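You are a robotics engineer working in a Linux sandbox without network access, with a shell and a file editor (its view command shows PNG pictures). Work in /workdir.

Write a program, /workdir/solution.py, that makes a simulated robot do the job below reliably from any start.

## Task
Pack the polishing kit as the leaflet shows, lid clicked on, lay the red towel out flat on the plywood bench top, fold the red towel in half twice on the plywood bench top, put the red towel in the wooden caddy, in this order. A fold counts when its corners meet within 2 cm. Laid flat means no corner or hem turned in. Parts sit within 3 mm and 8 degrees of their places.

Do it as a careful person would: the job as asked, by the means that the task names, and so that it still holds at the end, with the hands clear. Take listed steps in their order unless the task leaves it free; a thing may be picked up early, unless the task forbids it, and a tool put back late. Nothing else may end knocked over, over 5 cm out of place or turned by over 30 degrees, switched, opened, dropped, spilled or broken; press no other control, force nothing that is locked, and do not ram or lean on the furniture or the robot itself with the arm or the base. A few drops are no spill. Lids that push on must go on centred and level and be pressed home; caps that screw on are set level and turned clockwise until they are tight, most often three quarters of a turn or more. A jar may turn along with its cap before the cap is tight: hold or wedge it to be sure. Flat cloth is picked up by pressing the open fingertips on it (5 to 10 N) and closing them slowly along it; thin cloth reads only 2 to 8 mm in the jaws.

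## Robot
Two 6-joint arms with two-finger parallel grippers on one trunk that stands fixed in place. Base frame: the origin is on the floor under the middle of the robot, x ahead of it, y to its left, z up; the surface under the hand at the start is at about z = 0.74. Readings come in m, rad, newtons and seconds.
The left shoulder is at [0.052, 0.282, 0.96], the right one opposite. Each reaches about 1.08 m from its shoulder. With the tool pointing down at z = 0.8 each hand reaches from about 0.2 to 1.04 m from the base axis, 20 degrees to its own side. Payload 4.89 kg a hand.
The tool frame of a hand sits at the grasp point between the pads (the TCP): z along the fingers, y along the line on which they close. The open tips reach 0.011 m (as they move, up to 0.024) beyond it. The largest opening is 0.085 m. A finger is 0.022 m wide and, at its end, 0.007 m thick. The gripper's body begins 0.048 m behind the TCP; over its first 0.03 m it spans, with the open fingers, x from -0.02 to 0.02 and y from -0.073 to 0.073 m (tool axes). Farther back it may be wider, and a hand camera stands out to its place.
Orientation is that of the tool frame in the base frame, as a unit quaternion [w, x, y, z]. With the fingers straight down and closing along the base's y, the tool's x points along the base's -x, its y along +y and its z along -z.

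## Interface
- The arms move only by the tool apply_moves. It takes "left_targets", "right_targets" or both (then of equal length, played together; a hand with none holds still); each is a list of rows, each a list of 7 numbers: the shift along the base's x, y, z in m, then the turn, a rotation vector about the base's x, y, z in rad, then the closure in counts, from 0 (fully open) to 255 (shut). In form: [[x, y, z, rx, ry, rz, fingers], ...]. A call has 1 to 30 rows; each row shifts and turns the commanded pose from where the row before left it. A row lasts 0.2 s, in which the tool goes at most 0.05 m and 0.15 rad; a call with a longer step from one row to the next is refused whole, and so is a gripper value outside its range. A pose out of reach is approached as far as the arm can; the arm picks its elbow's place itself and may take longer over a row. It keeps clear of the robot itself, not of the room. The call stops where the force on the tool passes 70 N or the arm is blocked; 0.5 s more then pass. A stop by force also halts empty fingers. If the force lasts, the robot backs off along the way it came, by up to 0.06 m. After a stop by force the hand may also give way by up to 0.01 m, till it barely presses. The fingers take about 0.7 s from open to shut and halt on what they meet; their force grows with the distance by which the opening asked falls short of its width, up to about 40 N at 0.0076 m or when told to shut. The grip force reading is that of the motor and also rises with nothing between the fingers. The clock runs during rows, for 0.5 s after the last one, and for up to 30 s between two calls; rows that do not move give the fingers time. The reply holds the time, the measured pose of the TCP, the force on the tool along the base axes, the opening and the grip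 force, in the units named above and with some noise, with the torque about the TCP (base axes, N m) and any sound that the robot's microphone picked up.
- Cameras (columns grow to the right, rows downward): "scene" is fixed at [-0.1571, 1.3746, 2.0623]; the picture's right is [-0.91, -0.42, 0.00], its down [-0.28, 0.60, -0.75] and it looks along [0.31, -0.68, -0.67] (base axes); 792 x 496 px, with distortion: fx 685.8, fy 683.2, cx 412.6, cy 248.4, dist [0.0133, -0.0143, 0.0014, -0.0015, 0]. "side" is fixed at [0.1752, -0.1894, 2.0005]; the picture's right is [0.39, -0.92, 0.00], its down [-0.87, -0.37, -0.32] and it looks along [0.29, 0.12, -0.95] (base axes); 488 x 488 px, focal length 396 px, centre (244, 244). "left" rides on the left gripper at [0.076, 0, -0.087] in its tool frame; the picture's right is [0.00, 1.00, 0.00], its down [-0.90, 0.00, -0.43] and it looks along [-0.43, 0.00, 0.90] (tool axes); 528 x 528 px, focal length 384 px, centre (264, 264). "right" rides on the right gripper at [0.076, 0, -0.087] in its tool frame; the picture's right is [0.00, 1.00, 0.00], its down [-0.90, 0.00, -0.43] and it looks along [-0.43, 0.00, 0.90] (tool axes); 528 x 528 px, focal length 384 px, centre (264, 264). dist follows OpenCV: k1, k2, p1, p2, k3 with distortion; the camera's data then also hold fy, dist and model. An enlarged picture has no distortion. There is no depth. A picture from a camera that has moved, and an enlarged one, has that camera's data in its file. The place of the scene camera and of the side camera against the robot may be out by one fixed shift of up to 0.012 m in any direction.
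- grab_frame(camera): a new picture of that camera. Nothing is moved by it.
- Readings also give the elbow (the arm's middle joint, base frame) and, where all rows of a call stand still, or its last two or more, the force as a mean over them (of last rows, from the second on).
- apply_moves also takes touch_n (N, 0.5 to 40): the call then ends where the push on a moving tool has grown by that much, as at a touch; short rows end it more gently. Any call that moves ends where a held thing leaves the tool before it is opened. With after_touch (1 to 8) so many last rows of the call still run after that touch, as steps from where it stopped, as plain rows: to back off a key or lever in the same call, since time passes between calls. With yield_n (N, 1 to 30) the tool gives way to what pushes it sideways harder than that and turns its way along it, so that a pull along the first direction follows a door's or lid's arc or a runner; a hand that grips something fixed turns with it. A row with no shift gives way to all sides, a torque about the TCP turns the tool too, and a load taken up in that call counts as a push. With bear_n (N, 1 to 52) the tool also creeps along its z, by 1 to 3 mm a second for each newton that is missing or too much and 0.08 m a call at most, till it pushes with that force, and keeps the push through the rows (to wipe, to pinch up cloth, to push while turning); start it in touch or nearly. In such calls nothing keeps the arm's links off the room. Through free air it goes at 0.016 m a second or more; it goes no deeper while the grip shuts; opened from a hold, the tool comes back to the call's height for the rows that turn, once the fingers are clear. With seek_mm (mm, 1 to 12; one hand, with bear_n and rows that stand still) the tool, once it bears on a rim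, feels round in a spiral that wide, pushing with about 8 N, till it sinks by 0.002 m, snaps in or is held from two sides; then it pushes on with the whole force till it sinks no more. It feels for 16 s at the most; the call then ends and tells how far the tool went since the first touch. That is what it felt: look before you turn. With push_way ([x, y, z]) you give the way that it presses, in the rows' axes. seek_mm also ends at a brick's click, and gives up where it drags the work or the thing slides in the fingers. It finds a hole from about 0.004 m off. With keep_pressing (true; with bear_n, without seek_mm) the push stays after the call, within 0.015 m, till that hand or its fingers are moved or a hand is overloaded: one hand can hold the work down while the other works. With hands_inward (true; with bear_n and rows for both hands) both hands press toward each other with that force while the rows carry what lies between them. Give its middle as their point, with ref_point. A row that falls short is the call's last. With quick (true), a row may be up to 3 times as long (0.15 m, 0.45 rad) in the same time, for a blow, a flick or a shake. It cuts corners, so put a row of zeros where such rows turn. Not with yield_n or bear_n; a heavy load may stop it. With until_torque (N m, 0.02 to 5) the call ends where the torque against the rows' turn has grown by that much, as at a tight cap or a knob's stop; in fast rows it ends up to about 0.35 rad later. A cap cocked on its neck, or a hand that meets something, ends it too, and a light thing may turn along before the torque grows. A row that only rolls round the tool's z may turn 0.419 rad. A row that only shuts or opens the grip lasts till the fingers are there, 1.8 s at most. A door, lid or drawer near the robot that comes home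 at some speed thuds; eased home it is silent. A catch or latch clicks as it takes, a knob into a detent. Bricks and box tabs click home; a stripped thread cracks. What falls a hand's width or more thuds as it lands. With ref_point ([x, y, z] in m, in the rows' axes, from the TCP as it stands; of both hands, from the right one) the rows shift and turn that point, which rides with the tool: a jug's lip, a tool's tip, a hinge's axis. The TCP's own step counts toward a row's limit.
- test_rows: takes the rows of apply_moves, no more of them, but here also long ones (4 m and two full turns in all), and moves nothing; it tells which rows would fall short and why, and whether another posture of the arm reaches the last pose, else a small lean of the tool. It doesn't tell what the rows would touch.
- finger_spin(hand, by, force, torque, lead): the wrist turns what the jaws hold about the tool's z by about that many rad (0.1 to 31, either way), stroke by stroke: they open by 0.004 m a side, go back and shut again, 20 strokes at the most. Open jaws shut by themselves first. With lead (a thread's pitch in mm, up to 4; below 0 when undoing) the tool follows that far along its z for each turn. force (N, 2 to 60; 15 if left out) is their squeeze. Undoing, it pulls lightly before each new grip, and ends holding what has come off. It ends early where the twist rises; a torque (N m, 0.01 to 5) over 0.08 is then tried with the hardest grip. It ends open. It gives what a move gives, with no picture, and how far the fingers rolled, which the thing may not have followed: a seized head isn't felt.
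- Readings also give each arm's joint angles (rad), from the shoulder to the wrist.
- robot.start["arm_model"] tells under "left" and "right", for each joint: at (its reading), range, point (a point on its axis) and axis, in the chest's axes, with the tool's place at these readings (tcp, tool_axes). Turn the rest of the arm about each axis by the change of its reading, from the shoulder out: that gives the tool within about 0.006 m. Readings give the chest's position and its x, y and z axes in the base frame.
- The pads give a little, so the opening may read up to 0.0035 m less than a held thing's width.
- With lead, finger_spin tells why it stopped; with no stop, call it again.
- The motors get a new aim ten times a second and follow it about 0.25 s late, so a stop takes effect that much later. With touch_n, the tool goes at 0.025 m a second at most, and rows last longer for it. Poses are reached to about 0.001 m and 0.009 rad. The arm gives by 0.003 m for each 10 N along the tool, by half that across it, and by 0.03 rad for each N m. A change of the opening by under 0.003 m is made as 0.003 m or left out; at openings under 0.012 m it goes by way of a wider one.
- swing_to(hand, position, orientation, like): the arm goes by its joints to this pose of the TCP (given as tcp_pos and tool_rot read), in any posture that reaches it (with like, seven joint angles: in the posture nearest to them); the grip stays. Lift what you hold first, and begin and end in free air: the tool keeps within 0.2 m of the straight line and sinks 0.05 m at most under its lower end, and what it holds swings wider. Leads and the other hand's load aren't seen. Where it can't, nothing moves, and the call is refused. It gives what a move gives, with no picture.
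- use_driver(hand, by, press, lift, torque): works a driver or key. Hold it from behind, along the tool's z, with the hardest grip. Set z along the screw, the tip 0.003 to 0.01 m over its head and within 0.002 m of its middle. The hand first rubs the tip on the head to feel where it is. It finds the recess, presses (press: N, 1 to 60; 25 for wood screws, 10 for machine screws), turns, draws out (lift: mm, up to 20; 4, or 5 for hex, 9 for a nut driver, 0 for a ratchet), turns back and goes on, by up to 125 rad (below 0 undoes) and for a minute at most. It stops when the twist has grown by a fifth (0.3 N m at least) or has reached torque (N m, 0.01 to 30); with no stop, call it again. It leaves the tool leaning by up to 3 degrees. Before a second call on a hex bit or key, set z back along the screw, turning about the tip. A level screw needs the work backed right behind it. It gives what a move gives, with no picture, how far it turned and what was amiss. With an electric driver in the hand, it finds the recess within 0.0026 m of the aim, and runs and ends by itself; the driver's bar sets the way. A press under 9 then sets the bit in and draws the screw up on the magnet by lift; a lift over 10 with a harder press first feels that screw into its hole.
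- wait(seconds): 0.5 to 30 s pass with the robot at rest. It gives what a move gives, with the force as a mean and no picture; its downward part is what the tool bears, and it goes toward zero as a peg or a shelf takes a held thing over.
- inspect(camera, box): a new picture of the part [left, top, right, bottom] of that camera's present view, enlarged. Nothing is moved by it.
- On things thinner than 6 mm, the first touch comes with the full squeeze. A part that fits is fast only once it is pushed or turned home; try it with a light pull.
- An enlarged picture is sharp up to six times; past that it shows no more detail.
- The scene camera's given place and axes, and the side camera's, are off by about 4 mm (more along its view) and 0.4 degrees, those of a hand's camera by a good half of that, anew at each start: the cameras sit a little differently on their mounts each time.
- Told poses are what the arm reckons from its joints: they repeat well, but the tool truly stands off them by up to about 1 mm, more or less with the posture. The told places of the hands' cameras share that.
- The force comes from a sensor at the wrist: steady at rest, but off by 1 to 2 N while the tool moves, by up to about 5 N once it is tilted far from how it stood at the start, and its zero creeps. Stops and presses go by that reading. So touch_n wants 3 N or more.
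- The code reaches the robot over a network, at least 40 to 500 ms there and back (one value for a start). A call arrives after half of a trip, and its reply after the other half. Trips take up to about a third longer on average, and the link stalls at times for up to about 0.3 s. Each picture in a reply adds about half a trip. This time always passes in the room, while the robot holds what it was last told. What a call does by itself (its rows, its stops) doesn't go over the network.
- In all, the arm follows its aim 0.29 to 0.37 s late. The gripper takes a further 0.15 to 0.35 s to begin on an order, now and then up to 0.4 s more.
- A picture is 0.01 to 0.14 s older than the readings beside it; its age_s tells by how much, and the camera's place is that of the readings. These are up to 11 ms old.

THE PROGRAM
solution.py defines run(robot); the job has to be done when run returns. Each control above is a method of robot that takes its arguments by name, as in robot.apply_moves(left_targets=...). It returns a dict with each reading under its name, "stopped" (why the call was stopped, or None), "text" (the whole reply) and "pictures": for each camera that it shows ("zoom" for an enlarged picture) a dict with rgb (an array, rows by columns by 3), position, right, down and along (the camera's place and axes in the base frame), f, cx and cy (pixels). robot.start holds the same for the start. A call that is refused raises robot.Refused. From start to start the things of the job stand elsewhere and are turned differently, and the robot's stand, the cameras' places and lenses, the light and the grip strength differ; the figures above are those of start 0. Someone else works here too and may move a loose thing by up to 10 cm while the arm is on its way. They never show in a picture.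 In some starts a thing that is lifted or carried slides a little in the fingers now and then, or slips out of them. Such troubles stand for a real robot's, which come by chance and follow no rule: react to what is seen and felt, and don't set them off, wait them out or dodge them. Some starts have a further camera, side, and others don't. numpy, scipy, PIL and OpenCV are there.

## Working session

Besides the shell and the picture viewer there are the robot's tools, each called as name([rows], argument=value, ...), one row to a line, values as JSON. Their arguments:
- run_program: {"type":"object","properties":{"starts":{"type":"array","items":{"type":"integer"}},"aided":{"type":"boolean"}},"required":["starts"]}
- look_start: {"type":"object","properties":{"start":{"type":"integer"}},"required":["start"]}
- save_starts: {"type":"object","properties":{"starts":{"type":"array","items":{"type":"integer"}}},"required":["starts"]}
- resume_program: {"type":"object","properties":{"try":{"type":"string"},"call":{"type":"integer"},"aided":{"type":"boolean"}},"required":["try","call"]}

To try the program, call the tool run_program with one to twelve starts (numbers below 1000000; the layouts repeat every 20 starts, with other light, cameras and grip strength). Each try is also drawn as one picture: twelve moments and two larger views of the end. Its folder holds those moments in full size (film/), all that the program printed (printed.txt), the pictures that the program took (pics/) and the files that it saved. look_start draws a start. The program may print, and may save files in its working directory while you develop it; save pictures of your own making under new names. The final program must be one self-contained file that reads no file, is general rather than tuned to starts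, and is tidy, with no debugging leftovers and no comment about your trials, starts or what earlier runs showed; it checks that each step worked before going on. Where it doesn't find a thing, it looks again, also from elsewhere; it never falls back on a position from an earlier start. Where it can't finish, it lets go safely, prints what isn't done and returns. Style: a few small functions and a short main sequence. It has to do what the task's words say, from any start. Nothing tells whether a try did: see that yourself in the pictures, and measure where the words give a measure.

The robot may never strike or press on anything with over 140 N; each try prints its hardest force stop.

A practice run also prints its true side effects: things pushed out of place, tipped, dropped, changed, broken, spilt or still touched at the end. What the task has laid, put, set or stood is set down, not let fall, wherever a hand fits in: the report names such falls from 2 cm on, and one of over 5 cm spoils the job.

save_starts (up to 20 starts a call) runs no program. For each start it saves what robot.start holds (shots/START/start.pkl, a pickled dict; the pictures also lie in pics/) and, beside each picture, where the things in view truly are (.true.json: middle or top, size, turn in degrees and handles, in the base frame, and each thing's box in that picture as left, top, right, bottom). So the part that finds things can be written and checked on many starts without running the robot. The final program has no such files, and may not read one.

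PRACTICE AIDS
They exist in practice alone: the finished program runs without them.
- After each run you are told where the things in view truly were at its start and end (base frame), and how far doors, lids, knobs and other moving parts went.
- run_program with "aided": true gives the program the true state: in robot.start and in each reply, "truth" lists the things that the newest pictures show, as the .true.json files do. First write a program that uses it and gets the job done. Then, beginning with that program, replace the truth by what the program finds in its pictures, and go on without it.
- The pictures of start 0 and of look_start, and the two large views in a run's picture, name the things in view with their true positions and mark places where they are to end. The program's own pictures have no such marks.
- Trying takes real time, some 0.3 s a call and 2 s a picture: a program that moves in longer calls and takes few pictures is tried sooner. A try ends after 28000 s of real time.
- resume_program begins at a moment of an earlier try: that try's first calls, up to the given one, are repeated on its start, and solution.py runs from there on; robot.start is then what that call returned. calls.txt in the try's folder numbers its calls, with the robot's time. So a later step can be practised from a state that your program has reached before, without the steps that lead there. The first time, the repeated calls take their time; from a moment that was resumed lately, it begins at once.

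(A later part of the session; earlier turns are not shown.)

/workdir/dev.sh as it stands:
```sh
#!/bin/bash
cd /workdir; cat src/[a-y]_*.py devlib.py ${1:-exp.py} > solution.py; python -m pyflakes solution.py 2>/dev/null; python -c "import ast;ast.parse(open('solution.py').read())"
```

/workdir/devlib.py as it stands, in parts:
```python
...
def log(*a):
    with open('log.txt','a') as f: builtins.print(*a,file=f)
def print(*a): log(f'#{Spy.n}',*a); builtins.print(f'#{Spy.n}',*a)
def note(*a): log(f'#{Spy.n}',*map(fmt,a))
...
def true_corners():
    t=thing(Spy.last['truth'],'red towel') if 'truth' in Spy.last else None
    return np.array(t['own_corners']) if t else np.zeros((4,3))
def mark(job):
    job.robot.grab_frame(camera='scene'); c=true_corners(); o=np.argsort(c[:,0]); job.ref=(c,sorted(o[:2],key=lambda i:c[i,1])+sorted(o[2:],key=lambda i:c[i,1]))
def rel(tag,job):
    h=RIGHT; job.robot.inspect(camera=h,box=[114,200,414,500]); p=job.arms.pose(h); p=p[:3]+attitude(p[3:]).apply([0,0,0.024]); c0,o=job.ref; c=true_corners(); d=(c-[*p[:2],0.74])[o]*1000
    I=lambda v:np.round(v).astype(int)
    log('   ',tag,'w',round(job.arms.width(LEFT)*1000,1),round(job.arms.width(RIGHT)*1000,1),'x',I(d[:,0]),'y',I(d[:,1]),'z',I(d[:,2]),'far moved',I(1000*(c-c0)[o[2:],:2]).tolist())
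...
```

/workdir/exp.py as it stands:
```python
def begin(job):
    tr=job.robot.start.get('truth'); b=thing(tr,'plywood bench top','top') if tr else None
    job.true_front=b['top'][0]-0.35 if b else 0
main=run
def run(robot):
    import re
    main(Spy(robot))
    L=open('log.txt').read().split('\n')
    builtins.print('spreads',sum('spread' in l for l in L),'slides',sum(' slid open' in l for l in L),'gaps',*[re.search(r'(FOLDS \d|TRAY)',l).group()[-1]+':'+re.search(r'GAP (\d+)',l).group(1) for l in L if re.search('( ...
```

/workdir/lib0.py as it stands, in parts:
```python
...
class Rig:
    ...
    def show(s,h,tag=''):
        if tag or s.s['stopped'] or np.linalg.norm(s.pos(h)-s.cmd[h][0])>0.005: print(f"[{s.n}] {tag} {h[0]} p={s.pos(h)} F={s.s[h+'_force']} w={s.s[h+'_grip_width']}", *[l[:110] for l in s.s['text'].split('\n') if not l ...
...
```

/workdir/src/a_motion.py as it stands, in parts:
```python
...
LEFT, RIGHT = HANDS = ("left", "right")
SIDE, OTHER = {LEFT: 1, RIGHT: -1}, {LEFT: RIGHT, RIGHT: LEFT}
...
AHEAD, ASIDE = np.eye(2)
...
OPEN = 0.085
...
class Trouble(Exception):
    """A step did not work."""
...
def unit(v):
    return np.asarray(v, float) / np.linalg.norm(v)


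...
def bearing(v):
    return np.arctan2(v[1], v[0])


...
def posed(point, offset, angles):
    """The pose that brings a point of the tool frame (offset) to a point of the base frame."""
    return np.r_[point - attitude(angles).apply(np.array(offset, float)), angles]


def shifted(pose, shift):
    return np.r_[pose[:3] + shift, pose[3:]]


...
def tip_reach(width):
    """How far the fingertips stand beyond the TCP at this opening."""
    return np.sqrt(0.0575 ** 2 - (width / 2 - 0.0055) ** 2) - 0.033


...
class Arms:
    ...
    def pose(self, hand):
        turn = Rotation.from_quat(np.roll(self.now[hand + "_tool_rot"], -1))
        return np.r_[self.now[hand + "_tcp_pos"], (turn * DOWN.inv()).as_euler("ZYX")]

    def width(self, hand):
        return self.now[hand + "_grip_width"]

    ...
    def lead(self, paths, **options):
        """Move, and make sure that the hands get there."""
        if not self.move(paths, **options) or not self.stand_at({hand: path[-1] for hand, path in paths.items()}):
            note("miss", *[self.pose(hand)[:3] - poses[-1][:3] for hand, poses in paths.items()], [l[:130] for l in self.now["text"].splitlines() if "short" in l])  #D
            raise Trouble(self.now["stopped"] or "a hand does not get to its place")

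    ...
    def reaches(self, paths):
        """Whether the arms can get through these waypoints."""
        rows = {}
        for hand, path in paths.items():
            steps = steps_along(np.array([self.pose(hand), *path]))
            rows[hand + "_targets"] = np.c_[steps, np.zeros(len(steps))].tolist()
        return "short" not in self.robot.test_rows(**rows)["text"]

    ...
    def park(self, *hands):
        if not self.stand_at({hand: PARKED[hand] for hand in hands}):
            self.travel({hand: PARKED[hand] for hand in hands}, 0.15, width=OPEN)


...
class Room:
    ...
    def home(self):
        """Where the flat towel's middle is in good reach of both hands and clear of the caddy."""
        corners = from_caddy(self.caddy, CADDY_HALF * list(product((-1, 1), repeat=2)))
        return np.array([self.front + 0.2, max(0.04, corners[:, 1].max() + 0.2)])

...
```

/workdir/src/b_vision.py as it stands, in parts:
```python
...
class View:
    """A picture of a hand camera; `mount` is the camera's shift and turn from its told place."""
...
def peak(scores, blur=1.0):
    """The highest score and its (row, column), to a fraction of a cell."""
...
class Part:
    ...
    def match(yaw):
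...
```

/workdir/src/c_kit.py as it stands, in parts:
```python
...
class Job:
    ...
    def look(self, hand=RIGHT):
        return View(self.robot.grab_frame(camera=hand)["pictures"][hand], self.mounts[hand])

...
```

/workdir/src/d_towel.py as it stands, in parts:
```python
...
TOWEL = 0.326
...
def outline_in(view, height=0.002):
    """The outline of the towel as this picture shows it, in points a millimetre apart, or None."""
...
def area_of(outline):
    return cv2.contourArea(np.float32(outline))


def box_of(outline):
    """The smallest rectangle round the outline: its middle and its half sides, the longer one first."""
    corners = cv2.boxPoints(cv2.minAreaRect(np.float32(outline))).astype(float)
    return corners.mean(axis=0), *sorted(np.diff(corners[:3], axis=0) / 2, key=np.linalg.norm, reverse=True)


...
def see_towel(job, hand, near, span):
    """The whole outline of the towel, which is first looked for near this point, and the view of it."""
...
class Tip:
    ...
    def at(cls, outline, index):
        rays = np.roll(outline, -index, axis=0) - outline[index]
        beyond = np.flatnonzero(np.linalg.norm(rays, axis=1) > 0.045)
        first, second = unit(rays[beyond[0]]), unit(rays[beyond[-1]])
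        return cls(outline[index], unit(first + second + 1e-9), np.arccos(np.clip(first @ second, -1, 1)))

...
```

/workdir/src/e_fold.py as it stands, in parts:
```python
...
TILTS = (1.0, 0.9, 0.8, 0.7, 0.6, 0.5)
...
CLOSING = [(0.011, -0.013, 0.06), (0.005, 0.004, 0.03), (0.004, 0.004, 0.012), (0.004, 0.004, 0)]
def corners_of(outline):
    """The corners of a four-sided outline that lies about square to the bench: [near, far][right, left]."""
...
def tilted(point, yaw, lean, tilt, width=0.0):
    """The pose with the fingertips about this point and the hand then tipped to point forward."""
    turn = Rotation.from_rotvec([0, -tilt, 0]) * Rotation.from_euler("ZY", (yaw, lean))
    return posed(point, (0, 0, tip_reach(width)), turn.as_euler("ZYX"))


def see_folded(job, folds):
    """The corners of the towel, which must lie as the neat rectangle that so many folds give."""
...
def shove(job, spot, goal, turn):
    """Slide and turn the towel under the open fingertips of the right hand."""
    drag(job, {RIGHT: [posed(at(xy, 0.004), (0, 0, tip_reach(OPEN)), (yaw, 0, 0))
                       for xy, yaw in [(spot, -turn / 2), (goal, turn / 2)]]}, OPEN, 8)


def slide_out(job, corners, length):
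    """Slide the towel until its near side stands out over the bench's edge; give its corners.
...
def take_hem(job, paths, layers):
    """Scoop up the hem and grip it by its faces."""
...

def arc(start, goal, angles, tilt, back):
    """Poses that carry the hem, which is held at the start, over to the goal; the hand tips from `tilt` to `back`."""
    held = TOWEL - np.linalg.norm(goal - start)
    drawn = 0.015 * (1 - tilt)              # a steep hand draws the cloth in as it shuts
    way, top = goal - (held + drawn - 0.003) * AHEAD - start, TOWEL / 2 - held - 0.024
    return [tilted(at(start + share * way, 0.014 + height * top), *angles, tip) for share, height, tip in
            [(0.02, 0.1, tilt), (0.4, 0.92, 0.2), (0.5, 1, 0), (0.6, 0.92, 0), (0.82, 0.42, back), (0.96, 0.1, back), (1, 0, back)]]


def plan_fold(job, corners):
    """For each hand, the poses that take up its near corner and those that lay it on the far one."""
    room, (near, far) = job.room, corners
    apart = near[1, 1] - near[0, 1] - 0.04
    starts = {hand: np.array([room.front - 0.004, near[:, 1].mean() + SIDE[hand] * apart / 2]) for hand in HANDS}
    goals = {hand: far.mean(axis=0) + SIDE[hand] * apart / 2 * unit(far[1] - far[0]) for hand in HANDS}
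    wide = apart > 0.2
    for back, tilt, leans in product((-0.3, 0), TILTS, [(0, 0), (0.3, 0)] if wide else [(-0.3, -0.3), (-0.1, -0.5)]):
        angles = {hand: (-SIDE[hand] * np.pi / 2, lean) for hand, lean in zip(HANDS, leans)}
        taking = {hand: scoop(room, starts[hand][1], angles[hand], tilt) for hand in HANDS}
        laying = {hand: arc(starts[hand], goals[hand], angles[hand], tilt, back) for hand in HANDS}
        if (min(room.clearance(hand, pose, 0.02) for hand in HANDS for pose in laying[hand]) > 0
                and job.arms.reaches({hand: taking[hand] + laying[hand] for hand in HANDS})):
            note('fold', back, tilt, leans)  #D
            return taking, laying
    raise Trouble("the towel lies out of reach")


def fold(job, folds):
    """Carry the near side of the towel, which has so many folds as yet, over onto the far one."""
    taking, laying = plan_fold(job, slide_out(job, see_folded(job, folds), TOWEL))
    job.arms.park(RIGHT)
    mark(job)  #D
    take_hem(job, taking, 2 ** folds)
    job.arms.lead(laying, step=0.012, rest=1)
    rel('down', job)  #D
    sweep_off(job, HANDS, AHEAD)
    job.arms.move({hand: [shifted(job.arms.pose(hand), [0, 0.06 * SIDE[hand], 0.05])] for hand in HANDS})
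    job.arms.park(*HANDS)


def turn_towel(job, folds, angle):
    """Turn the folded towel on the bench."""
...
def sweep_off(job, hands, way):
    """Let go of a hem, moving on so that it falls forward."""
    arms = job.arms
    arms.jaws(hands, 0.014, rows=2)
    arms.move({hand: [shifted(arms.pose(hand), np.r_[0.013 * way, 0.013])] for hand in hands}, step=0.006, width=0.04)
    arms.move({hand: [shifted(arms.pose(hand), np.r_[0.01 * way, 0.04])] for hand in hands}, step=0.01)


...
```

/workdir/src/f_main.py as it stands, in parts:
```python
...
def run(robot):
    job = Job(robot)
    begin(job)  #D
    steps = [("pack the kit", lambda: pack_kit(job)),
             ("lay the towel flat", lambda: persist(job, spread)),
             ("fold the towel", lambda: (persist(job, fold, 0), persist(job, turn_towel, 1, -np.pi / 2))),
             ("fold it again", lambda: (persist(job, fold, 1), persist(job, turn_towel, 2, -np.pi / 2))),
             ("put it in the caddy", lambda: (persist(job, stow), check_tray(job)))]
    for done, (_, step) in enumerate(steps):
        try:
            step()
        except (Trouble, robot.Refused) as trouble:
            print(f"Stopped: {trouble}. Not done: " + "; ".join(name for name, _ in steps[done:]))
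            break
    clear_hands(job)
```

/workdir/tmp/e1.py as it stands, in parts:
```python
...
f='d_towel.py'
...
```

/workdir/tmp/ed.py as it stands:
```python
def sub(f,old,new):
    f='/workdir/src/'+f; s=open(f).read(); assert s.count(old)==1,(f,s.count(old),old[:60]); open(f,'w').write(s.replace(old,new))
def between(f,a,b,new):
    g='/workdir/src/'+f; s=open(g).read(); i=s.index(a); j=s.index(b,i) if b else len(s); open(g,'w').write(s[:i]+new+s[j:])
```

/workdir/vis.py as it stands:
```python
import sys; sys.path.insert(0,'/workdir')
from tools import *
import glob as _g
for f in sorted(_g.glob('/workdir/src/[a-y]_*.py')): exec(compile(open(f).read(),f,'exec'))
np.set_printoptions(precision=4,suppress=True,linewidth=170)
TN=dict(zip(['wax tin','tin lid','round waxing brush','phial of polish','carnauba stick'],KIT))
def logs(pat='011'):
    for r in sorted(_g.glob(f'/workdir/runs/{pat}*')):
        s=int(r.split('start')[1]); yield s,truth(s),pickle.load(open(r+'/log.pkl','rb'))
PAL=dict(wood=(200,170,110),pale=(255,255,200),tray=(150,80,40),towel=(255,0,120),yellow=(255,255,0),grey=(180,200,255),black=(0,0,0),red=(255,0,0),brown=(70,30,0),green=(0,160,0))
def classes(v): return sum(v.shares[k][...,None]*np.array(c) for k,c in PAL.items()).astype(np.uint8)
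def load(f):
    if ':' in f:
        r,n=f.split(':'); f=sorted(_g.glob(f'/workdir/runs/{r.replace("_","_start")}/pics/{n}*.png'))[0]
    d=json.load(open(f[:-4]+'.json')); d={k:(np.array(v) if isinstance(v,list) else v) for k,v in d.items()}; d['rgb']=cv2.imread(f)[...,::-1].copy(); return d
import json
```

run_program(starts=[47,48,50,51], aided=true)

```text
start 47: the program ran to its end; ended at 809 s after 381 calls; force stops 0; side effects: none; picture: runs/068_start47/film.png
truly, at the start (base frame, m): wooden caddy middle [0.691, -0.268, 0.755], turned -91.0 degrees; wax tin middle [0.771, -0.012, 0.755], turned 172.0 degrees; round waxing brush middle [0.864, -0.079, 0.776], turned -67.0 degrees; phial of polish middle [0.599, -0.038, 0.776], turned 176.0 degrees; carnauba stick middle [0.666, -0.062, 0.765], turned 42.0 degrees; tin lid middle [0.766, -0.098, 0.745], turned 88.0 degrees; red towel middle [0.695, 0.205, 0.744], its own corners [[0.653, 0.179, 0.742], [0.539, 0.035, 0.741], [0.698, 0.246, 0.742], [0.861, 0.365, 0.741]], 68% lying open; plywood bench top top [0.84, 0.015, 0.74], turned -90.0 degrees; wooden caddy top [0.654, -0.268, 0.745], turned -91.0 degrees
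truly, at the end (base frame, m): wooden caddy middle [0.691, -0.268, 0.755], turned -91.0 degrees; wax tin middle [0.805, -0.193, 0.767], turned 138.0 degrees; round waxing brush middle [0.803, -0.256, 0.788], turned -147.0 degrees; phial of polish middle [0.802, -0.311, 0.788], turned 96.0 degrees; carnauba stick middle [0.802, -0.359, 0.777], turned -39.0 degrees; tin lid middle [0.805, -0.193, 0.779], turned 4.0 degrees; red towel middle [0.655, 0.053, 0.746], its own corners [[0.565, -0.018, 0.741], [0.592, -0.029, 0.742], [0.589, -0.021, 0.744], [0.577, 0.018, 0.741]], 28% lying open; plywood bench top top [0.84, 0.015, 0.74], turned -90.0 degrees; wooden caddy top [0.654, -0.268, 0.745], turned -91.0 degrees
20 x -9 1 7 11 gap 9 9 a 245
16 x -51 -13 8 9 gap 9 68 a 249
24 x -6 -2 4 6 gap 66 64 a 251
20 x -3 -6 2 5 gap 59 49 a 254
#380 Trying again: the towel does not lie neatly
#381 Trying again: 
#381 Stopped: . Not done: put it in the caddy
spreads 6 slides 6 gaps 1:6 1:7 2:8 2:8 2:9 2:68 2:64 2:49

start 48: the program ran to its end; ended at 774 s after 373 calls; force stops 0; side effects: none; picture: runs/068_start48/film.png
truly, at the start (base frame, m): wooden caddy middle [0.721, -0.292, 0.755], turned 104.0 degrees; wax tin middle [0.878, -0.03, 0.755], turned -172.0 degrees; round waxing brush middle [0.534, -0.042, 0.776], turned -161.0 degrees; phial of polish middle [0.717, 0.006, 0.776], turned 72.0 degrees; carnauba stick middle [0.634, -0.023, 0.765], turned -69.0 degrees; tin lid middle [0.731, -0.092, 0.745], turned 98.0 degrees; red towel middle [0.719, 0.257, 0.744], its own corners [[0.676, 0.234, 0.742], [0.555, 0.095, 0.741], [0.725, 0.299, 0.742], [0.893, 0.409, 0.741]], 67% lying open; plywood bench top top [0.84, 0.015, 0.74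], turned -90.0 degrees; wooden caddy top [0.757, -0.283, 0.745], turned 104.0 degrees
truly, at the end (base frame, m): wooden caddy middle [0.721, -0.292, 0.755], turned 104.0 degrees; wax tin middle [0.631, -0.394, 0.767], turned 152.0 degrees; round waxing brush middle [0.615, -0.333, 0.788], turned 142.0 degrees; phial of polish middle [0.602, -0.28, 0.788], turned 15.0 degrees; carnauba stick middle [0.59, -0.233, 0.777], turned -137.0 degrees; tin lid middle [0.631, -0.394, 0.78], turned 109.0 degrees; red towel middle [0.649, 0.056, 0.745], its own corners [[0.566, -0.021, 0.742], [0.581, -0.022, 0.745], [0.581, -0.016, 0.746], [0.551, -0.012, 0.741]], 27% lying open; plywood bench top top [0.84, 0.015, 0.74], turned -90.0 degrees; wooden caddy top [0.756, -0.283, 0.745], turned 104.0 degrees
20 x 2 12 18 16 gap 6 10 a 248
16 x -50 -16 3 8 gap 6 14 a 253
24 x -37 -10 14 19 gap 7 21 a 257
20 x -40 -4 16 20 gap 9 31 a 265
#372 Trying again: the towel does not lie neatly
#373 Trying again: 
#373 Stopped: . Not done: put it in the caddy
spreads 4 slides 7 gaps 1:6 1:6 2:6 2:6 2:10 2:14 2:21 2:31

start 50: the program ran to its end; ended at 639 s after 332 calls; force stops 0; side effects: none; picture: runs/068_start50/film.png
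truly, at the start (base frame, m): wooden caddy middle [0.634, -0.356, 0.755], turned 8.0 degrees; wax tin middle [0.715, -0.031, 0.755], turned 105.0 degrees; round waxing brush middle [0.515, -0.144, 0.776], turned 138.0 degrees; phial of polish middle [0.372, 0.093, 0.776], turned 69.0 degrees; carnauba stick middle [0.446, -0.052, 0.765], turned 125.0 degrees; tin lid middle [0.661, -0.138, 0.745], turned 99.0 degrees; red towel middle [0.558, 0.226, 0.744], its own corners [[0.532, 0.185, 0.742], [0.494, 0.005, 0.741], [0.543, 0.265, 0.742], [0.636, 0.444, 0.741]], 68% lying open; plywood bench top top [0.69, 0.015, 0.74], turned -90.0 degrees; wooden caddy top [0.639, -0.392, 0.745], turned 8.0 degrees; leaflet middle [0.907, -0.124, 0.873], turned -94.0 degrees
truly, at the end (base frame, m): wooden caddy middle [0.634, -0.356, 0.755], turned 8.0 degrees; wax tin middle [0.543, -0.255, 0.767], turned 104.0 degrees; round waxing brush middle [0.605, -0.246, 0.788], turned 138.0 degrees; phial of polish middle [0.659, -0.239, 0.788], turned 69.0 degrees; carnauba stick middle [0.707, -0.232, 0.777], turned 125.0 degrees; tin lid middle [0.543, -0.255, 0.779], turned 168.0 degrees; red towel middle [0.5, 0.046, 0.747], its own corners [[0.408, -0.012, 0.743], [0.421, -0.03, 0.742], [0.434, -0.028, 0.745], [0.412, -0.012, 0.741]], 24% lying open; plywood bench top top [0.69, 0.015, 0.74], turned -90.0 degrees; wooden caddy top [0.639, -0.392, 0.745], turned 8.0 degrees
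20 x -7 -13 4 4 gap 15 22 a 227
16 x -12 -13 19 20 gap 18 30 a 229
#331 Trying again: the towel does not lie neatly
#332 Trying again: 
#332 Stopped: . Not done: put it in the caddy
spreads 6 slides 4 gaps 1:14 1:14 2:17 2:16 2:22 2:30

start 51: the program ran to its end; ended at 809 s after 394 calls; force stops 0; side effects: none; picture: runs/068_start51/film.png
truly, at the start (base frame, m): wooden caddy middle [0.684, -0.364, 0.755], turned -31.0 degrees; wax tin middle [0.761, -0.022, 0.755], turned -90.0 degrees; round waxing brush middle [0.59, -0.05, 0.776], turned 129.0 degrees; phial of polish middle [0.5, -0.086, 0.776], turned -31.0 degrees; carnauba stick middle [0.521, -0.033, 0.765], turned -73.0 degrees; tin lid middle [0.789, -0.107, 0.745], turned 138.0 degrees; red towel middle [0.668, 0.239, 0.744], its own corners [[0.622, 0.222, 0.742], [0.485, 0.099, 0.741], [0.678, 0.28, 0.742], [0.859, 0.37, 0.741]], 68% lying open; plywood bench top top [0.79, 0.015, 0.74], turned -90.0 degrees; wooden caddy top [0.665, -0.396, 0.745], turned -31.0 degrees; leaflet middle [1.024, -0.18, 0.873], turned -89.0 degrees
truly, at the end (base frame, m): wooden caddy middle [0.684, -0.364, 0.755], turned -31.0 degrees; wax tin middle [0.676, -0.228, 0.767], turned -79.0 degrees; round waxing brush middle [0.729, -0.26, 0.788], turned 117.0 degrees; phial of polish middle [0.776, -0.289, 0.788], turned -77.0 degrees; carnauba stick middle [0.817, -0.313, 0.777], turned -96.0 degrees; tin lid middle [0.676, -0.228, 0.779], turned 138.0 degrees; red towel middle [0.595, 0.032, 0.744], its own corners [[0.509, -0.035, 0.743], [0.533, -0.047, 0.745], [0.509, -0.029, 0.744], [0.488, -0.031, 0.743]], 28% lying open; plywood bench top top [0.79, 0.015, 0.74],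 turned -90.0 degrees; wooden caddy top [0.665, -0.396, 0.745], turned -31.0 degrees
20 x -16 -1 -2 6 gap 23 26 a 252
16 x -45 23 -18 24 gap 24 32 a 256
24 x -35 13 -2 12 gap 25 39 a 260
20 x -36 8 9 19 gap 26 47 a 263
#393 Trying again: the towel does not lie neatly
#394 Trying again: 
#394 Stopped: . Not done: put it in the caddy
spreads 4 slides 7 gaps 1:16 1:16 2:24 2:23 2:26 2:32 2:39 2:47
```

```bash
cd /workdir
cd tmp; python - <<'E'
from ed import *
sub('f_main.py',"turn_towel, 1, -np.pi / 2)","turn_towel, 1, np.pi / 2)")
sub('f_main.py',"turn_towel, 2, -np.pi / 2)","turn_towel, 2, np.pi)")
E
cd ..; for s in 50 51 47; do echo == $s; sed -n '/spread/,/FOLDS 2/p' runs/068_start$s/log.txt | sed 's/  */ /g' | cut -c1-190; done
```

```text
== 50
#128 spread open 0.680 top 25 box 435x214 fill 0.732 area 0.643 GAP 80 [[-11, -80]]
#133 pinch [2.2 2.5]
#147 spread open 0.410 top 31 box 406x193 fill 0.501 area 0.371 diag 220 447
#156 spread open 0.980 top 12 box 324x322 fill 0.939 area 0.924 diag 465 452
#165 spread open 1.000 top 4 box 322x321 fill 0.968 area 0.948 diag 461 465
#174 spread open 0.990 top 11 box 325x321 fill 0.953 area 0.941 diag 466 458
#183 spread open 1.000 top 4 box 322x322 fill 0.970 area 0.953 diag 460 467
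#186 FOLDS 0 open 1.000 top 4 box 327x324 fill 0.967 area 0.964 diag 460 467
#186 front [1.5]
#193 slid open 1.000 top 4 box 329x326 fill 0.953 area 0.967 diag 458 466
#193 overhang [16.6 19.5] true [ 18. 16. -100. -100.]
#201 fold -0.300 0.700 (0.3, 0)
 shut w 1.4 2.2 x [-11 -11 308 308] y [-23 302 -20 309] z [18 20 1 1] far moved [[-6, -4], [-3, -2]]
 down w 1.4 1.4 x [ 5 -2 9 10] y [-24 301 -25 303] z [30 29 1 1] far moved [[-5, -4], [-1, -3]]
#220 FOLDS 1 open 0.510 top 14 box 331x161 fill 0.950 area 0.479 GAP 14 [[14, 1], [7, -1]]
#227 FOLDS 1 open 0.500 top 14 box 330x164 fill 0.938 area 0.480 GAP 14 [[2, -14], [-1, -6]]
#234 slid open 0.510 top 15 box 334x167 fill 0.925 area 0.489 GAP 14 [[1, -14], [-1, -5]]
#234 overhang [19.2 21.5] true [ 17. 16. -100. -100.]
#242 fold -0.300 0.600 (-0.3, -0.3)
#247 ! apply_moves stopped in row 5 (right hand): the held thing left the tool; the commanded pose is now the measured one []
 shut w 3.6 2.5 x [-12 -10 305 306] y [-26 -12 -15 -9] z [23 20 2 1] far moved [[-7, 2], [-7, 3]]
 down w 3.6 2.5 x [ 5 5 16 18] y [-26 -12 -25 -19] z [30 28 2 1] far moved [[-6, 2], [-5, 3]]
#262 FOLDS 2 open 0.260 top 28 box 168x166 fill 0.942 area 0.249 GAP 17 [[-1, -5], [11, -5], [8, 10]]
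== 51
#136 spread open 0.680 top 25 box 439x217 fill 0.730 area 0.655 GAP 80 [[-56, -58]]
#141 pinch [2.3 2.3]
#153 spread open 0.410 top 31 box 419x190 fill 0.496 area 0.373 diag 212 449
#162 spread open 0.970 top 14 box 326x325 fill 0.927 area 0.927 diag 463 453
#171 spread open 1.000 top 6 box 325x324 fill 0.961 area 0.955 diag 461 464
#174 FOLDS 0 open 1.000 top 6 box 322x321 fill 0.963 area 0.943 diag 461 464
#174 front [-0.5]
#183 slid open 1.000 top 4 box 329x325 fill 0.948 area 0.953 diag 461 464
#183 overhang [16.2 16.1] true [ 12. 12. -100. -100.]
#192 slid open 1.000 top 4 box 329x325 fill 0.946 area 0.952 diag 460 463
#192 overhang [20.7 20.3] true [ 16. 15. -100. -100.]
#199 fold -0.300 0.700 (0, 0)
 shut w 1.7 1.7 x [-10 -8 315 315] y [-27 298 -27 299] z [16 13 1 2] far moved [[0, -1], [0, 0]]
 down w 1.7 1.7 x [ 7 3 29 24] y [-26 300 -21 304] z [27 24 1 2] far moved [[5, 0], [0, 0]]
#218 FOLDS 1 open 0.510 top 15 box 327x162 fill 0.957 area 0.478 GAP 16 [[-15, -6], [-9, -4]]
#225 FOLDS 1 open 0.510 top 15 box 326x164 fill 0.945 area 0.478 GAP 16 [[-7, 15], [-6, 9]]
#232 slid open 0.510 top 15 box 332x166 fill 0.937 area 0.489 GAP 16 [[-6, 15], [-5, 9]]
#232 overhang [16.4 20. ] true [ 15. 9. -100. -100.]
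#238 fold -0.300 0.700 (-0.3, -0.3)
 shut w 4.4 2.3 x [ -2 -8 317 311] y [-24 -8 -14 -5] z [12 17 1 3] far moved [[-4, 1], [-5, 1]]
 down w 2.3 2.3 x [ 4 5 23 17] y [-25 -9 -23 -14] z [19 26 1 4] far moved [[1, 1], [0, 1]]
#257 FOLDS 2 open 0.270 top 23 box 170x163 fill 0.944 area 0.247 GAP 24 [[-13, -5], [-6, 9], [1, 15]]
== 47
#135 spread open 0.680 top 25 box 434x215 fill 0.730 area 0.644 GAP 80 [[-45, -67]]
#140 pinch [2. 2.5]
#152 spread open 0.410 top 31 box 410x191 fill 0.501 area 0.372 diag 216 446
#161 spread open 0.980 top 14 box 321x320 fill 0.946 area 0.920 diag 464 454
#170 spread open 1.000 top 3 box 322x322 fill 0.960 area 0.942 diag 459 467
#179 spread open 1.000 top 11 box 323x322 fill 0.943 area 0.929 diag 465 455
#188 spread open 1.000 top 4 box 324x322 fill 0.960 area 0.948 diag 460 466
#191 FOLDS 0 open 1.000 top 4 box 325x323 fill 0.963 area 0.952 diag 460 466
#191 front [1.5]
#200 slid open 1.000 top 3 box 328x327 fill 0.949 area 0.961 diag 460 466
#200 overhang [17.5 20.7] true [ 17. 14. -100. -100.]
#203 fold -0.300 0.900 (0, 0)
 shut w 2.0 1.7 x [-10 -12 317 311] y [-25 300 -16 312] z [10 14 1 1] far moved [[0, 1], [-1, 1]]
 down w 1.7 1.7 x [ 5 -1 17 17] y [-25 299 -22 306] z [23 29 1 1] far moved [[0, 1], [5, 1]]
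#222 FOLDS 1 open 0.500 top 12 box 326x159 fill 0.968 area 0.474 GAP 6 [[-3, -3], [-1, -6]]
#229 FOLDS 1 open 0.510 top 12 box 324x160 fill 0.963 area 0.472 GAP 7 [[-3, 2], [-7, 1]]
#236 slid open 0.510 top 12 box 328x164 fill 0.946 area 0.479 GAP 7 [[-3, 3], [-7, 1]]
#236 overhang [17.1 20.8] true [ 16. 13. -100. -100.]
#237 fold -0.300 1.000 (-0.3, -0.3)
 shut w 3.1 2.5 x [ -9 -12 317 310] y [-22 -19 -22 -21] z [10 13 1 3] far moved [[-1, 0], [-1, 0]]
 down w 3.1 2.5 x [ 3 5 24 18] y [-22 -19 -20 -19] z [25 26 1 2] far moved [[6, 1], [7, 1]]
#256 FOLDS 2 open 0.260 top 22 box 165x163 fill 0.954 area 0.243 GAP 8 [[-6, 1], [0, 2], [-8, -1]]
```

```bash
cd /workdir; cat > tmp/fs.py <<'E'
import re,glob,sys,numpy as np
def arr(s): return [int(x) for x in re.findall(r'-?\d+',s)]
rows={1:[],2:[]}
for r in sorted(sum([glob.glob(f'runs/{p}*/log.txt') for p in sys.argv[1:]],[])):
    L=open(r).read().split('\n'); k=0
    for i,l in enumerate(L):
        if re.match(r'#\d+ fold ',l):
            k+=1; tilt=float(l.split()[3]); rest=L[i+1:i+8]
            try:
                sh=next(x for x in rest if 'shut w' in x); dn=next(x for x in rest if 'down w' in x); f=next(x for x in rest if 'FOLDS' in x)
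            except StopIteration: continue
            oh=[x for x in L[:i] if 'overhang' in x][-1]; est=np.array(re.search(r'overhang \[(.*?)\]',oh).group(1).split(),float); tr=np.array(re.search(r'true \[(.*?)\]',oh).group(1).split()[:2],float)
            X=lambda s:arr(re.search(r' x \[(.*?)\]',s).group(1)); M=lambda s:arr(s.split('far moved')[1])[::2]
            g=re.search(r'GAP (\d+) (.*)',f); 
            print(r[5:-8].replace('start',''),f.split()[2],'t%.1f'%tilt,'oh %.0f/%.0f'%(est.mean(),tr.mean()),'shut',X(sh),'mv',M(sh),'down',X(dn),'mv',M(dn),'GAP',g.group(1),g.group(2).replace(' ',''))
E
python tmp/fs.py 049 066 067 068 | sort -k2,2 -k3,3 | sed 's/, / /g'
```

```text
049_21 1 t0.7 oh 28/12 shut [-17 0 302 297] mv [-2 -7] down [7 -2 23 19] mv [-2 -6] GAP 11 [[3,-1],[-8,-8]]
049_22 1 t0.7 oh 26/18 shut [-13 -15 307 299] mv [-1 -1] down [7 1 23 17] mv [-1 1] GAP 2 [[1,1],[0,-3]]
049_31 1 t0.7 oh 24/18 shut [-10 -16 311 304] mv [0 -2] down [6 3 23 22] mv [0 4] GAP 9 [[-7,-4],[-1,-9]]
049_34 1 t0.7 oh 26/18 shut [-14 -11 307 308] mv [-2 -2] down [6 13 33 33] mv [1 0] GAP 10 [[-9,-6],[-5,-3]]
049_37 1 t0.7 oh 25/17 shut [-15 -12 302 308] mv [-6 -1] down [6 9 23 26] mv [-3 -1] GAP 5 [[1,0],[0,-5]]
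066_40 1 t0.7 oh 19/15 shut [-11 -11 313 310] mv [0 -2] down [5 3 18 13] mv [3 -1] GAP 6 [[-1,-2],[4,-5]]
066_42 1 t0.7 oh 22/20 shut [-15 -14 305 306] mv [-2 0] down [6 2 23 17] mv [5 0] GAP 5 [[1,1],[4,-4]]
067_41 1 t0.7 oh 21/16 shut [-14 -8 306 313] mv [-2 0] down [6 9 28 26] mv [7 0] GAP 7 [[-4,-2],[-7,-2]]
067_42 1 t0.7 oh 19/19 shut [-13 -12 306 308] mv [-5 -3] down [6 2 19 13] mv [3 -3] GAP 8 [[4,-1],[7,-5]]
068_50 1 t0.7 oh 18/17 shut [-11 -11 308 308] mv [-6 -3] down [5 -2 9 10] mv [-5 -1] GAP 14 [[14,1],[7,-1]]
068_51 1 t0.7 oh 20/16 shut [-10 -8 315 315] mv [0 0] down [7 3 29 24] mv [5 0] GAP 16 [[-15,-6],[-9,-4]]
049_27 1 t0.9 oh 27/18 shut [-16 -18 309 305] mv [0 -1] down [6 3 28 21] mv [3 -1] GAP 6 [[-4,-3],[1,-6]]
049_28 1 t0.9 oh 22/18 shut [-14 -14 308 309] mv [-1 -3] down [5 6 19 21] mv [1 0] GAP 5 [[3,-3],[3,-4]]
049_53 1 t0.9 oh 23/21 shut [-14 -14 309 309] mv [0 -1] down [5 7 20 20] mv [1 0] GAP 8 [[3,-1],[6,-6]]
066_43 1 t0.9 oh 18/18 shut [-13 -12 310 312] mv [-2 0] down [5 5 12 15] mv [-2 1] GAP 10 [[10,-1],[7,-5]]
067_44 1 t0.9 oh 21/18 shut [-13 -13 310 310] mv [-1 0] down [4 3 16 18] mv [0 3] GAP 5 [[5,1],[2,-2]]
068_47 1 t0.9 oh 19/16 shut [-10 -12 317 311] mv [0 -1] down [5 -1 17 17] mv [0 5] GAP 6 [[-3,-3],[-1,-6]]
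068_48 1 t0.9 oh 22/18 shut [-11 -10 314 313] mv [0 0] down [5 -1 21 18] mv [2 0] GAP 6 [[-5,0],[-6,-1]]
049_25 1 t1.0 oh 25/20 shut [-18 -15 304 305] mv [-2 -2] down [11 10 22 24] mv [-1 0] GAP 10 [[1,5],[1,10]]
049_25 1 t1.0 oh 26/16 shut [-25 -21 299 304] mv [0 0] down [8 12 20 22] mv [3 0] GAP 12 [[6,-1],[11,-6]]
049_26 1 t1.0 oh 24/18 shut [-14 -20 310 303] mv [0 0] down [5 3 21 17] mv [1 4] GAP 5 [[4,0],[3,-5]]
049_49 1 t1.0 oh 22/20 shut [-15 -17 310 308] mv [0 0] down [7 3 16 17] mv [0 3] GAP 7 [[7,0],[4,-3]]
066_45 1 t1.0 oh 18/16 shut [-9 -13 314 313] mv [0 0] down [3 4 16 15] mv [1 1] GAP 4 [[-4,-2],[0,-3]]
067_46 1 t1.0 oh 21/18 shut [-16 -10 308 314] mv [0 0] down [5 8 28 19] mv [14 -1] GAP 7 [[-6,-4],[1,-3]]
049_34 2 t0.6 oh 24/21 shut [-10 -11 306 301] mv [-3 -3] down [9 8 26 20] mv [-2 -3] GAP 10 [[6,-9],[7,-8],[5,-4]]
066_40 2 t0.6 oh 19/14 shut [-11 -9 307 305] mv [-6 -5] down [8 8 20 18] mv [-3 -2] GAP 8 [[2,-1],[8,-2],[8,-4]]
068_50 2 t0.6 oh 20/16 shut [-12 -10 305 306] mv [-7 -7] down [5 5 16 18] mv [-6 -5] GAP 17 [[-1,-5],[11,-5],[8,10]]
049_21 2 t0.7 oh 23/20 shut [-7 -13 302 302] mv [-6 -6] down [4 4 22 22] mv [0 0] GAP 5 [[0,4],[-4,0],[-3,0]]
049_22 2 t0.7 oh 22/16 shut [-12 -12 306 305] mv [-5 -5] down [7 6 19 19] mv [-4 -3] GAP 9 [[-1,1],[5,-7],[4,-6]]
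049_31 2 t0.7 oh 25/20 shut [-12 -15 306 302] mv [-1 -1] down [6 7 24 19] mv [-1 -2] GAP 9 [[5,-7],[5,-1],[7,2]]
049_37 2 t0.7 oh 27/18 shut [-13 -14 300 300] mv [-7 -7] down [10 10 22 22] mv [-8 -8] GAP 10 [[0,2],[9,-1],[9,-3]]
066_42 2 t0.7 oh 19/18 shut [-11 -10 308 308] mv [-4 -3] down [11 11 22 22] mv [-1 0] GAP 12 [[0,2],[9,-4],[8,-8]]
067_41 2 t0.7 oh 23/18 shut [-12 -12 306 304] mv [-3 -3] down [6 5 22 20] mv [-2 -2] GAP 8 [[2,-4],[4,-7],[2,-2]]
067_42 2 t0.7 oh 19/18 shut [-11 -9 306 307] mv [-6 -5] down [5 5 13 14] mv [-5 -4] GAP 15 [[1,4],[10,-4],[10,-9]]
068_51 2 t0.7 oh 18/12 shut [-2 -8 317 311] mv [-4 -5] down [4 5 23 17] mv [1 0] GAP 24 [[-13,-5],[-6,9],[1,15]]
049_25 2 t1.0 oh 25/20 shut [-21 -18 301 303] mv [-3 -2] down [11 10 22 24] mv [-1 0] GAP 14 [[2,3],[14,-5],[12,6]]
049_26 2 t1.0 oh 25/19 shut [-15 -12 309 309] mv [-1 -1] down [8 8 25 24] mv [1 0] GAP 7 [[-1,3],[1,-1],[3,-3]]
049_27 2 t1.0 oh 24/20 shut [-15 -12 312 309] mv [-1 -1] down [13 12 31 27] mv [3 2] GAP 6 [[4,-5],[4,-2],[5,-2]]
049_28 2 t1.0 oh 24/20 shut [-16 -14 307 309] mv [-1 -2] down [8 7 22 25] mv [1 1] GAP 4 [[3,3],[4,3],[4,1]]
049_49 2 t1.0 oh 24/18 shut [-14 -13 311 311] mv [0 0] down [10 10 27 26] mv [2 1] GAP 7 [[0,6],[3,2],[2,-1]]
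049_53 2 t1.0 oh 24/20 shut [-18 -15 305 307] mv [-2 -2] down [7 6 18 20] mv [-1 -1] GAP 9 [[2,3],[6,2],[9,-1]]
066_43 2 t1.0 oh 20/16 shut [-12 -9 312 313] mv [-2 -2] down [8 8 20 21] mv [2 2] GAP 12 [[1,9],[5,12],[6,5]]
066_45 2 t1.0 oh 19/18 shut [-14 -13 312 310] mv [-1 -2] down [9 10 21 19] mv [3 2] GAP 9 [[2,-3],[9,-2],[8,-1]]
067_44 2 t1.0 oh 22/18 shut [-14 -14 311 310] mv [-1 0] down [6 7 25 23] mv [3 3] GAP 6 [[-1,6],[0,4],[0,2]]
067_46 2 t1.0 oh 22/22 shut [-14 -16 309 306] mv [0 0] down [7 7 19 15] mv [2 1] GAP 10 [[4,-6],[10,-1],[10,0]]
068_47 2 t1.0 oh 19/14 shut [-9 -12 317 310] mv [-1 -1] down [3 5 24 18] mv [6 7] GAP 8 [[-6,1],[0,2],[-8,-1]]
068_48 2 t1.0 oh 20/16 shut [-9 -10 315 314] mv [-2 -2] down [4 5 24 22] mv [8 7] GAP 6 [[-1,6],[-1,5],[-3,0]]
```

```bash
cd /workdir; cat > tmp/flop.py <<'E'
import numpy as np
def load(cant,theta):
    # flap beyond a hinge through the pad's top outer corner; theta>0: this side hangs lower
    X,Y=np.meshgrid(np.arange(-160+cant,cant,1.)+.5,np.arange(0,160,1.)+.5); best=0
    for phi in np.radians(np.arange(2,80,1)):
        d=X*np.cos(phi)-Y*np.sin(phi); m=d>0
        if m.sum()<5: continue
        L=min(cant/np.sin(phi),160/np.cos(phi)); best=max(best,(d[m]**2).sum()*np.sin(phi-theta)/L*2/1000)
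    return best
for off in (10,16,22,28,34,40,50,60):
    print(off,*['%2d: %4.1f/%4.1f  '%(t,load(80-off-11,-np.radians(t)),load(80+off-11,np.radians(t))) for t in (0,10,20,30,40)])
E
python tmp/flop.py
```

```text
10  0: 11.2/33.8   10: 24.7/19.1   20: 44.4/12.7   30: 62.8/ 7.6   40: 79.3/ 4.0  
16  0:  8.1/44.5   10: 17.6/23.8   20: 31.6/15.8   30: 44.8/ 9.5   40: 56.5/ 5.0  
22  0:  5.6/57.3   10: 12.0/29.5   20: 21.6/19.3   30: 30.6/11.6   40: 38.6/ 6.2  
28  0:  3.7/72.7   10:  7.8/38.0   20: 14.0/23.4   30: 19.8/14.1   40: 25.0/ 7.5  
34  0:  2.3/90.6   10:  4.7/48.2   20:  8.4/28.1   30: 11.9/16.9   40: 15.0/ 8.9  
40  0:  1.3/111.6   10:  2.5/60.2   20:  4.5/33.2   30:  6.4/20.0   40:  8.1/10.6  
50  0:  0.4/153.7   10:  0.6/84.6   20:  1.1/43.3   30:  1.5/26.0   40:  1.9/13.8  
60  0:  0.0/206.0   10:  0.1/115.5   20:  0.1/58.9   30:  0.1/33.2   40:  0.1/17.6  
```

```bash
cd /workdir/tmp; cat > e1.py <<'E'
from ed import *
f='e_fold.py'
between(f,"def arc(start","def plan_fold(",'''def arc(start, goal, angles, tilt, back):
    """Poses that carry the hem, which is held at the start, over to the goal; the hand tips from `tilt` to `back`."""
    top = np.linalg.norm(goal - start) / 2 - 0.025
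    return [tilted(at(start + share * (goal - start), 0.014 + height * top), *angles, tip) for share, height, tip in
            [(0.02, 0.1, tilt), (0.4, 0.92, 0.2), (0.5, 1, 0), (0.6, 0.92, 0), (0.82, 0.42, back), (0.92, 0.18, back),
             (0.96, 0.1, back), (1, 0, back)]]


def corner_shift(view, corner, side):
    """How far the towel's far corner on this side lies from where it is expected; zero if it does not show."""
    cell, half, free = 0.0005, 24, 36
    chart = view.chart(view.shares["towel"], corner - (half + free) * cell, (2 * (half + free) + 1,) * 2, cell, 0.002)
    rows, columns = np.indices((2 * half + 1,) * 2) - half
    cloth = (rows < 0) & (side * columns < 0)
    score, where = peak(cv2.matchTemplate(chart, np.float32(cloth / cloth.sum() - 3 * ~cloth / (~cloth).sum()), cv2.TM_CCORR))
    note("corner", float(score), (where - free) * cell)  #D
    return (where - free) * cell * (score > 0.6)


''')
sub(f,"def plan_fold(job, corners):","def plan_fold(job, corners, short):")
sub(f,'''    goals = {hand: far.mean(axis=0) + SIDE[hand] * apart / 2 * unit(far[1] - far[0]) for hand in HANDS}
''','''    goals = {hand: far.mean(axis=0) + SIDE[hand] * apart / 2 * unit(far[1] - far[0]) - short * AHEAD for hand in HANDS}
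''')
between(f,"def fold(job, folds)","    rel('down'",'''def fold(job, folds):
    """Carry the near side of the towel, which has so many folds as yet, over onto the far one."""
    corners = slide_out(job, see_folded(job, folds), TOWEL)
    taking, laying = plan_fold(job, corners, 0.0175 + 0.005 * folds)
    job.arms.park(RIGHT)
    mark(job)  #D
    take_hem(job, taking, 2 ** folds)
    job.arms.lead({hand: poses[:-2] for hand, poses in laying.items()}, step=0.012, rest=2)
    shifts = {hand: corner_shift(job.look(hand), corner, SIDE[hand]) for hand, corner in zip((RIGHT, LEFT), corners[1])}
    note("true", *(true_corners()[job.ref[1][2:], :2] - corners[1]))  #D
    sideways = (shifts[LEFT][1] + shifts[RIGHT][1]) / 2
    job.arms.lead({hand: [shifted(pose, [shifts[hand][0], sideways, 0]) for pose in poses[-2:]]
                   for hand, poses in laying.items()}, step=0.012, rest=1)
''')
E
python e1.py; cd ..; cat > exp_stow.py <<'E'
def gapnow(job):
    job.robot.grab_frame(camera='scene'); c=true_corners(); return int(1000*max(np.linalg.norm(a[:2]-b[:2]) for a in c for b in c))
def slide_corner(job,over):
    goal=np.array([job.room.front-over,job.room.home()[1]]); mid=job.room.home()
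    for _ in range(4):
        outline,_=see_towel(job,RIGHT,mid,0.27); c=corners_of(outline).reshape(4,2); near,far=c[c[:,0].argmin()],c[c[:,0].argmax()]; way=unit(far-near)
        note('diamond',near-goal,way)
        if (np.abs(near-goal)<(0.003,0.015)).all() and abs(way[1])<0.08: return near
        shove(job,near+0.1*way,goal+0.1*AHEAD,-bearing(way)); mid=goal+0.113*AHEAD
    raise Trouble('slide')
def scoop2(room, y, angles, tilt):
    low = max(0.016 - OPEN * np.sin(tilt), -0.04)
    stations = [(0, 0.07, OPEN, 0), (0.04, 0.03, OPEN, tilt), (0.04, low, OPEN, tilt), (0.005, low, OPEN, tilt), *[(*station, tilt) for station in CLOSING]]
    return [tilted(at((room.front - back + width / 2 * np.cos(tip), y), height + width / 2 * np.sin(tip)), *angles, tip, width) for back, height, width, tip in stations]
def cycle(job,over):
    arms, room = job.arms, job.room
    near=slide_corner(job,over); g0=gapnow(job); c=true_corners(); o=np.argsort(c[:,2]); I=lambda v:np.round(1000*v).astype(int)
    note('before',I(c[o,0]-room.front),I(c[o,1]-near[1]),I(c[o,2]-0.74))
    angles=(-np.pi/2,0); spot=np.array([room.front-0.004, near[1]]); H=0.226-over+0.002
    tilt = next((tilt for tilt in TILTS if arms.reaches({RIGHT: scoop2(room, spot[1], angles, tilt)})), TILTS[-1])
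    take_hem(job, {RIGHT: scoop2(room, spot[1], angles, tilt)}, 4)
    arms.lead({RIGHT: [tilted(at(spot + ahead * AHEAD, height), *angles, tip) for ahead, height, tip in
                       [(0.005, 0.025, tilt), (0.1, 0.16, 0.2), (0.16, H + 0.03, 0), (0.16, H + 0.09, 0)]]}, step=0.015,rest=3)
    job.robot.inspect(camera='scene',box=[0,0,50,50]); job.robot.grab_frame(camera='scene'); d=I(true_corners()-arms.pose(RIGHT)[:3])[o]; job.robot.grab_frame(camera='right'); w=arms.width(RIGHT)
    mid=room.home()-0.03*AHEAD
    poses=[posed(at(mid-ahead*AHEAD,height),(0,0,tip_reach(0.0)),(*angles,0)) for ahead,height in [(-0.135, H + 0.04), (-0.125, H + 0.003), (-0.1, H - 0.008),(-0.07, H - 0.033), (0.04, 0.06), (0.083, 0.014)]]
    arms.lead({RIGHT:poses[:1]},step=0.02,rest=3); arms.lead({RIGHT:poses[1:]},step=0.012); sweep_off(job,[RIGHT],-AHEAD)
    ol,_=see_towel(job,RIGHT,mid,0.27)
    builtins.print(int(over*1000),'t',tilt,'w %.1f'%(1000*w),'z',*d[:,2],'gap',g0,gapnow(job),'a',int(1000*area_of(ol)/TOWEL**2),'at',I(box_of(ol)[0]-mid))
def stow(job):
    if job.room.setbacks: raise Trouble('')
    for over in [0.028,0.033,0.028]: cycle(job,over)
    raise Trouble('end')
real_turn=turn_towel
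def turn_towel(job,folds,angle): real_turn(job,folds,angle*0.75 if folds==2 else angle)
E
cat exp.py >> exp_stow.py; ./dev.sh exp_stow.py; cat > tmp/pl.py <<'E'
from vis import *
import vis; vis.note=lambda *a:print(*a)
print(len(arc(np.array([0.4,0]),np.array([0.69,0]),(1.57,0),1,-0.3)))
v=View(load('067_42:353')); o=outline_in(v); c=corners_of(o)
for s,k in ((-1,0),(1,1)): print(corner_shift(v,c[1,k]+[0.005,-0.004],s))
E
./py tmp/pl.py
```

```text
8
corner 0.887327253818512 [-0.006   0.0006]
[-0.006   0.0006]
corner 0.8776541352272034 [-0.0054  0.0058]
[-0.0054  0.0058]
```

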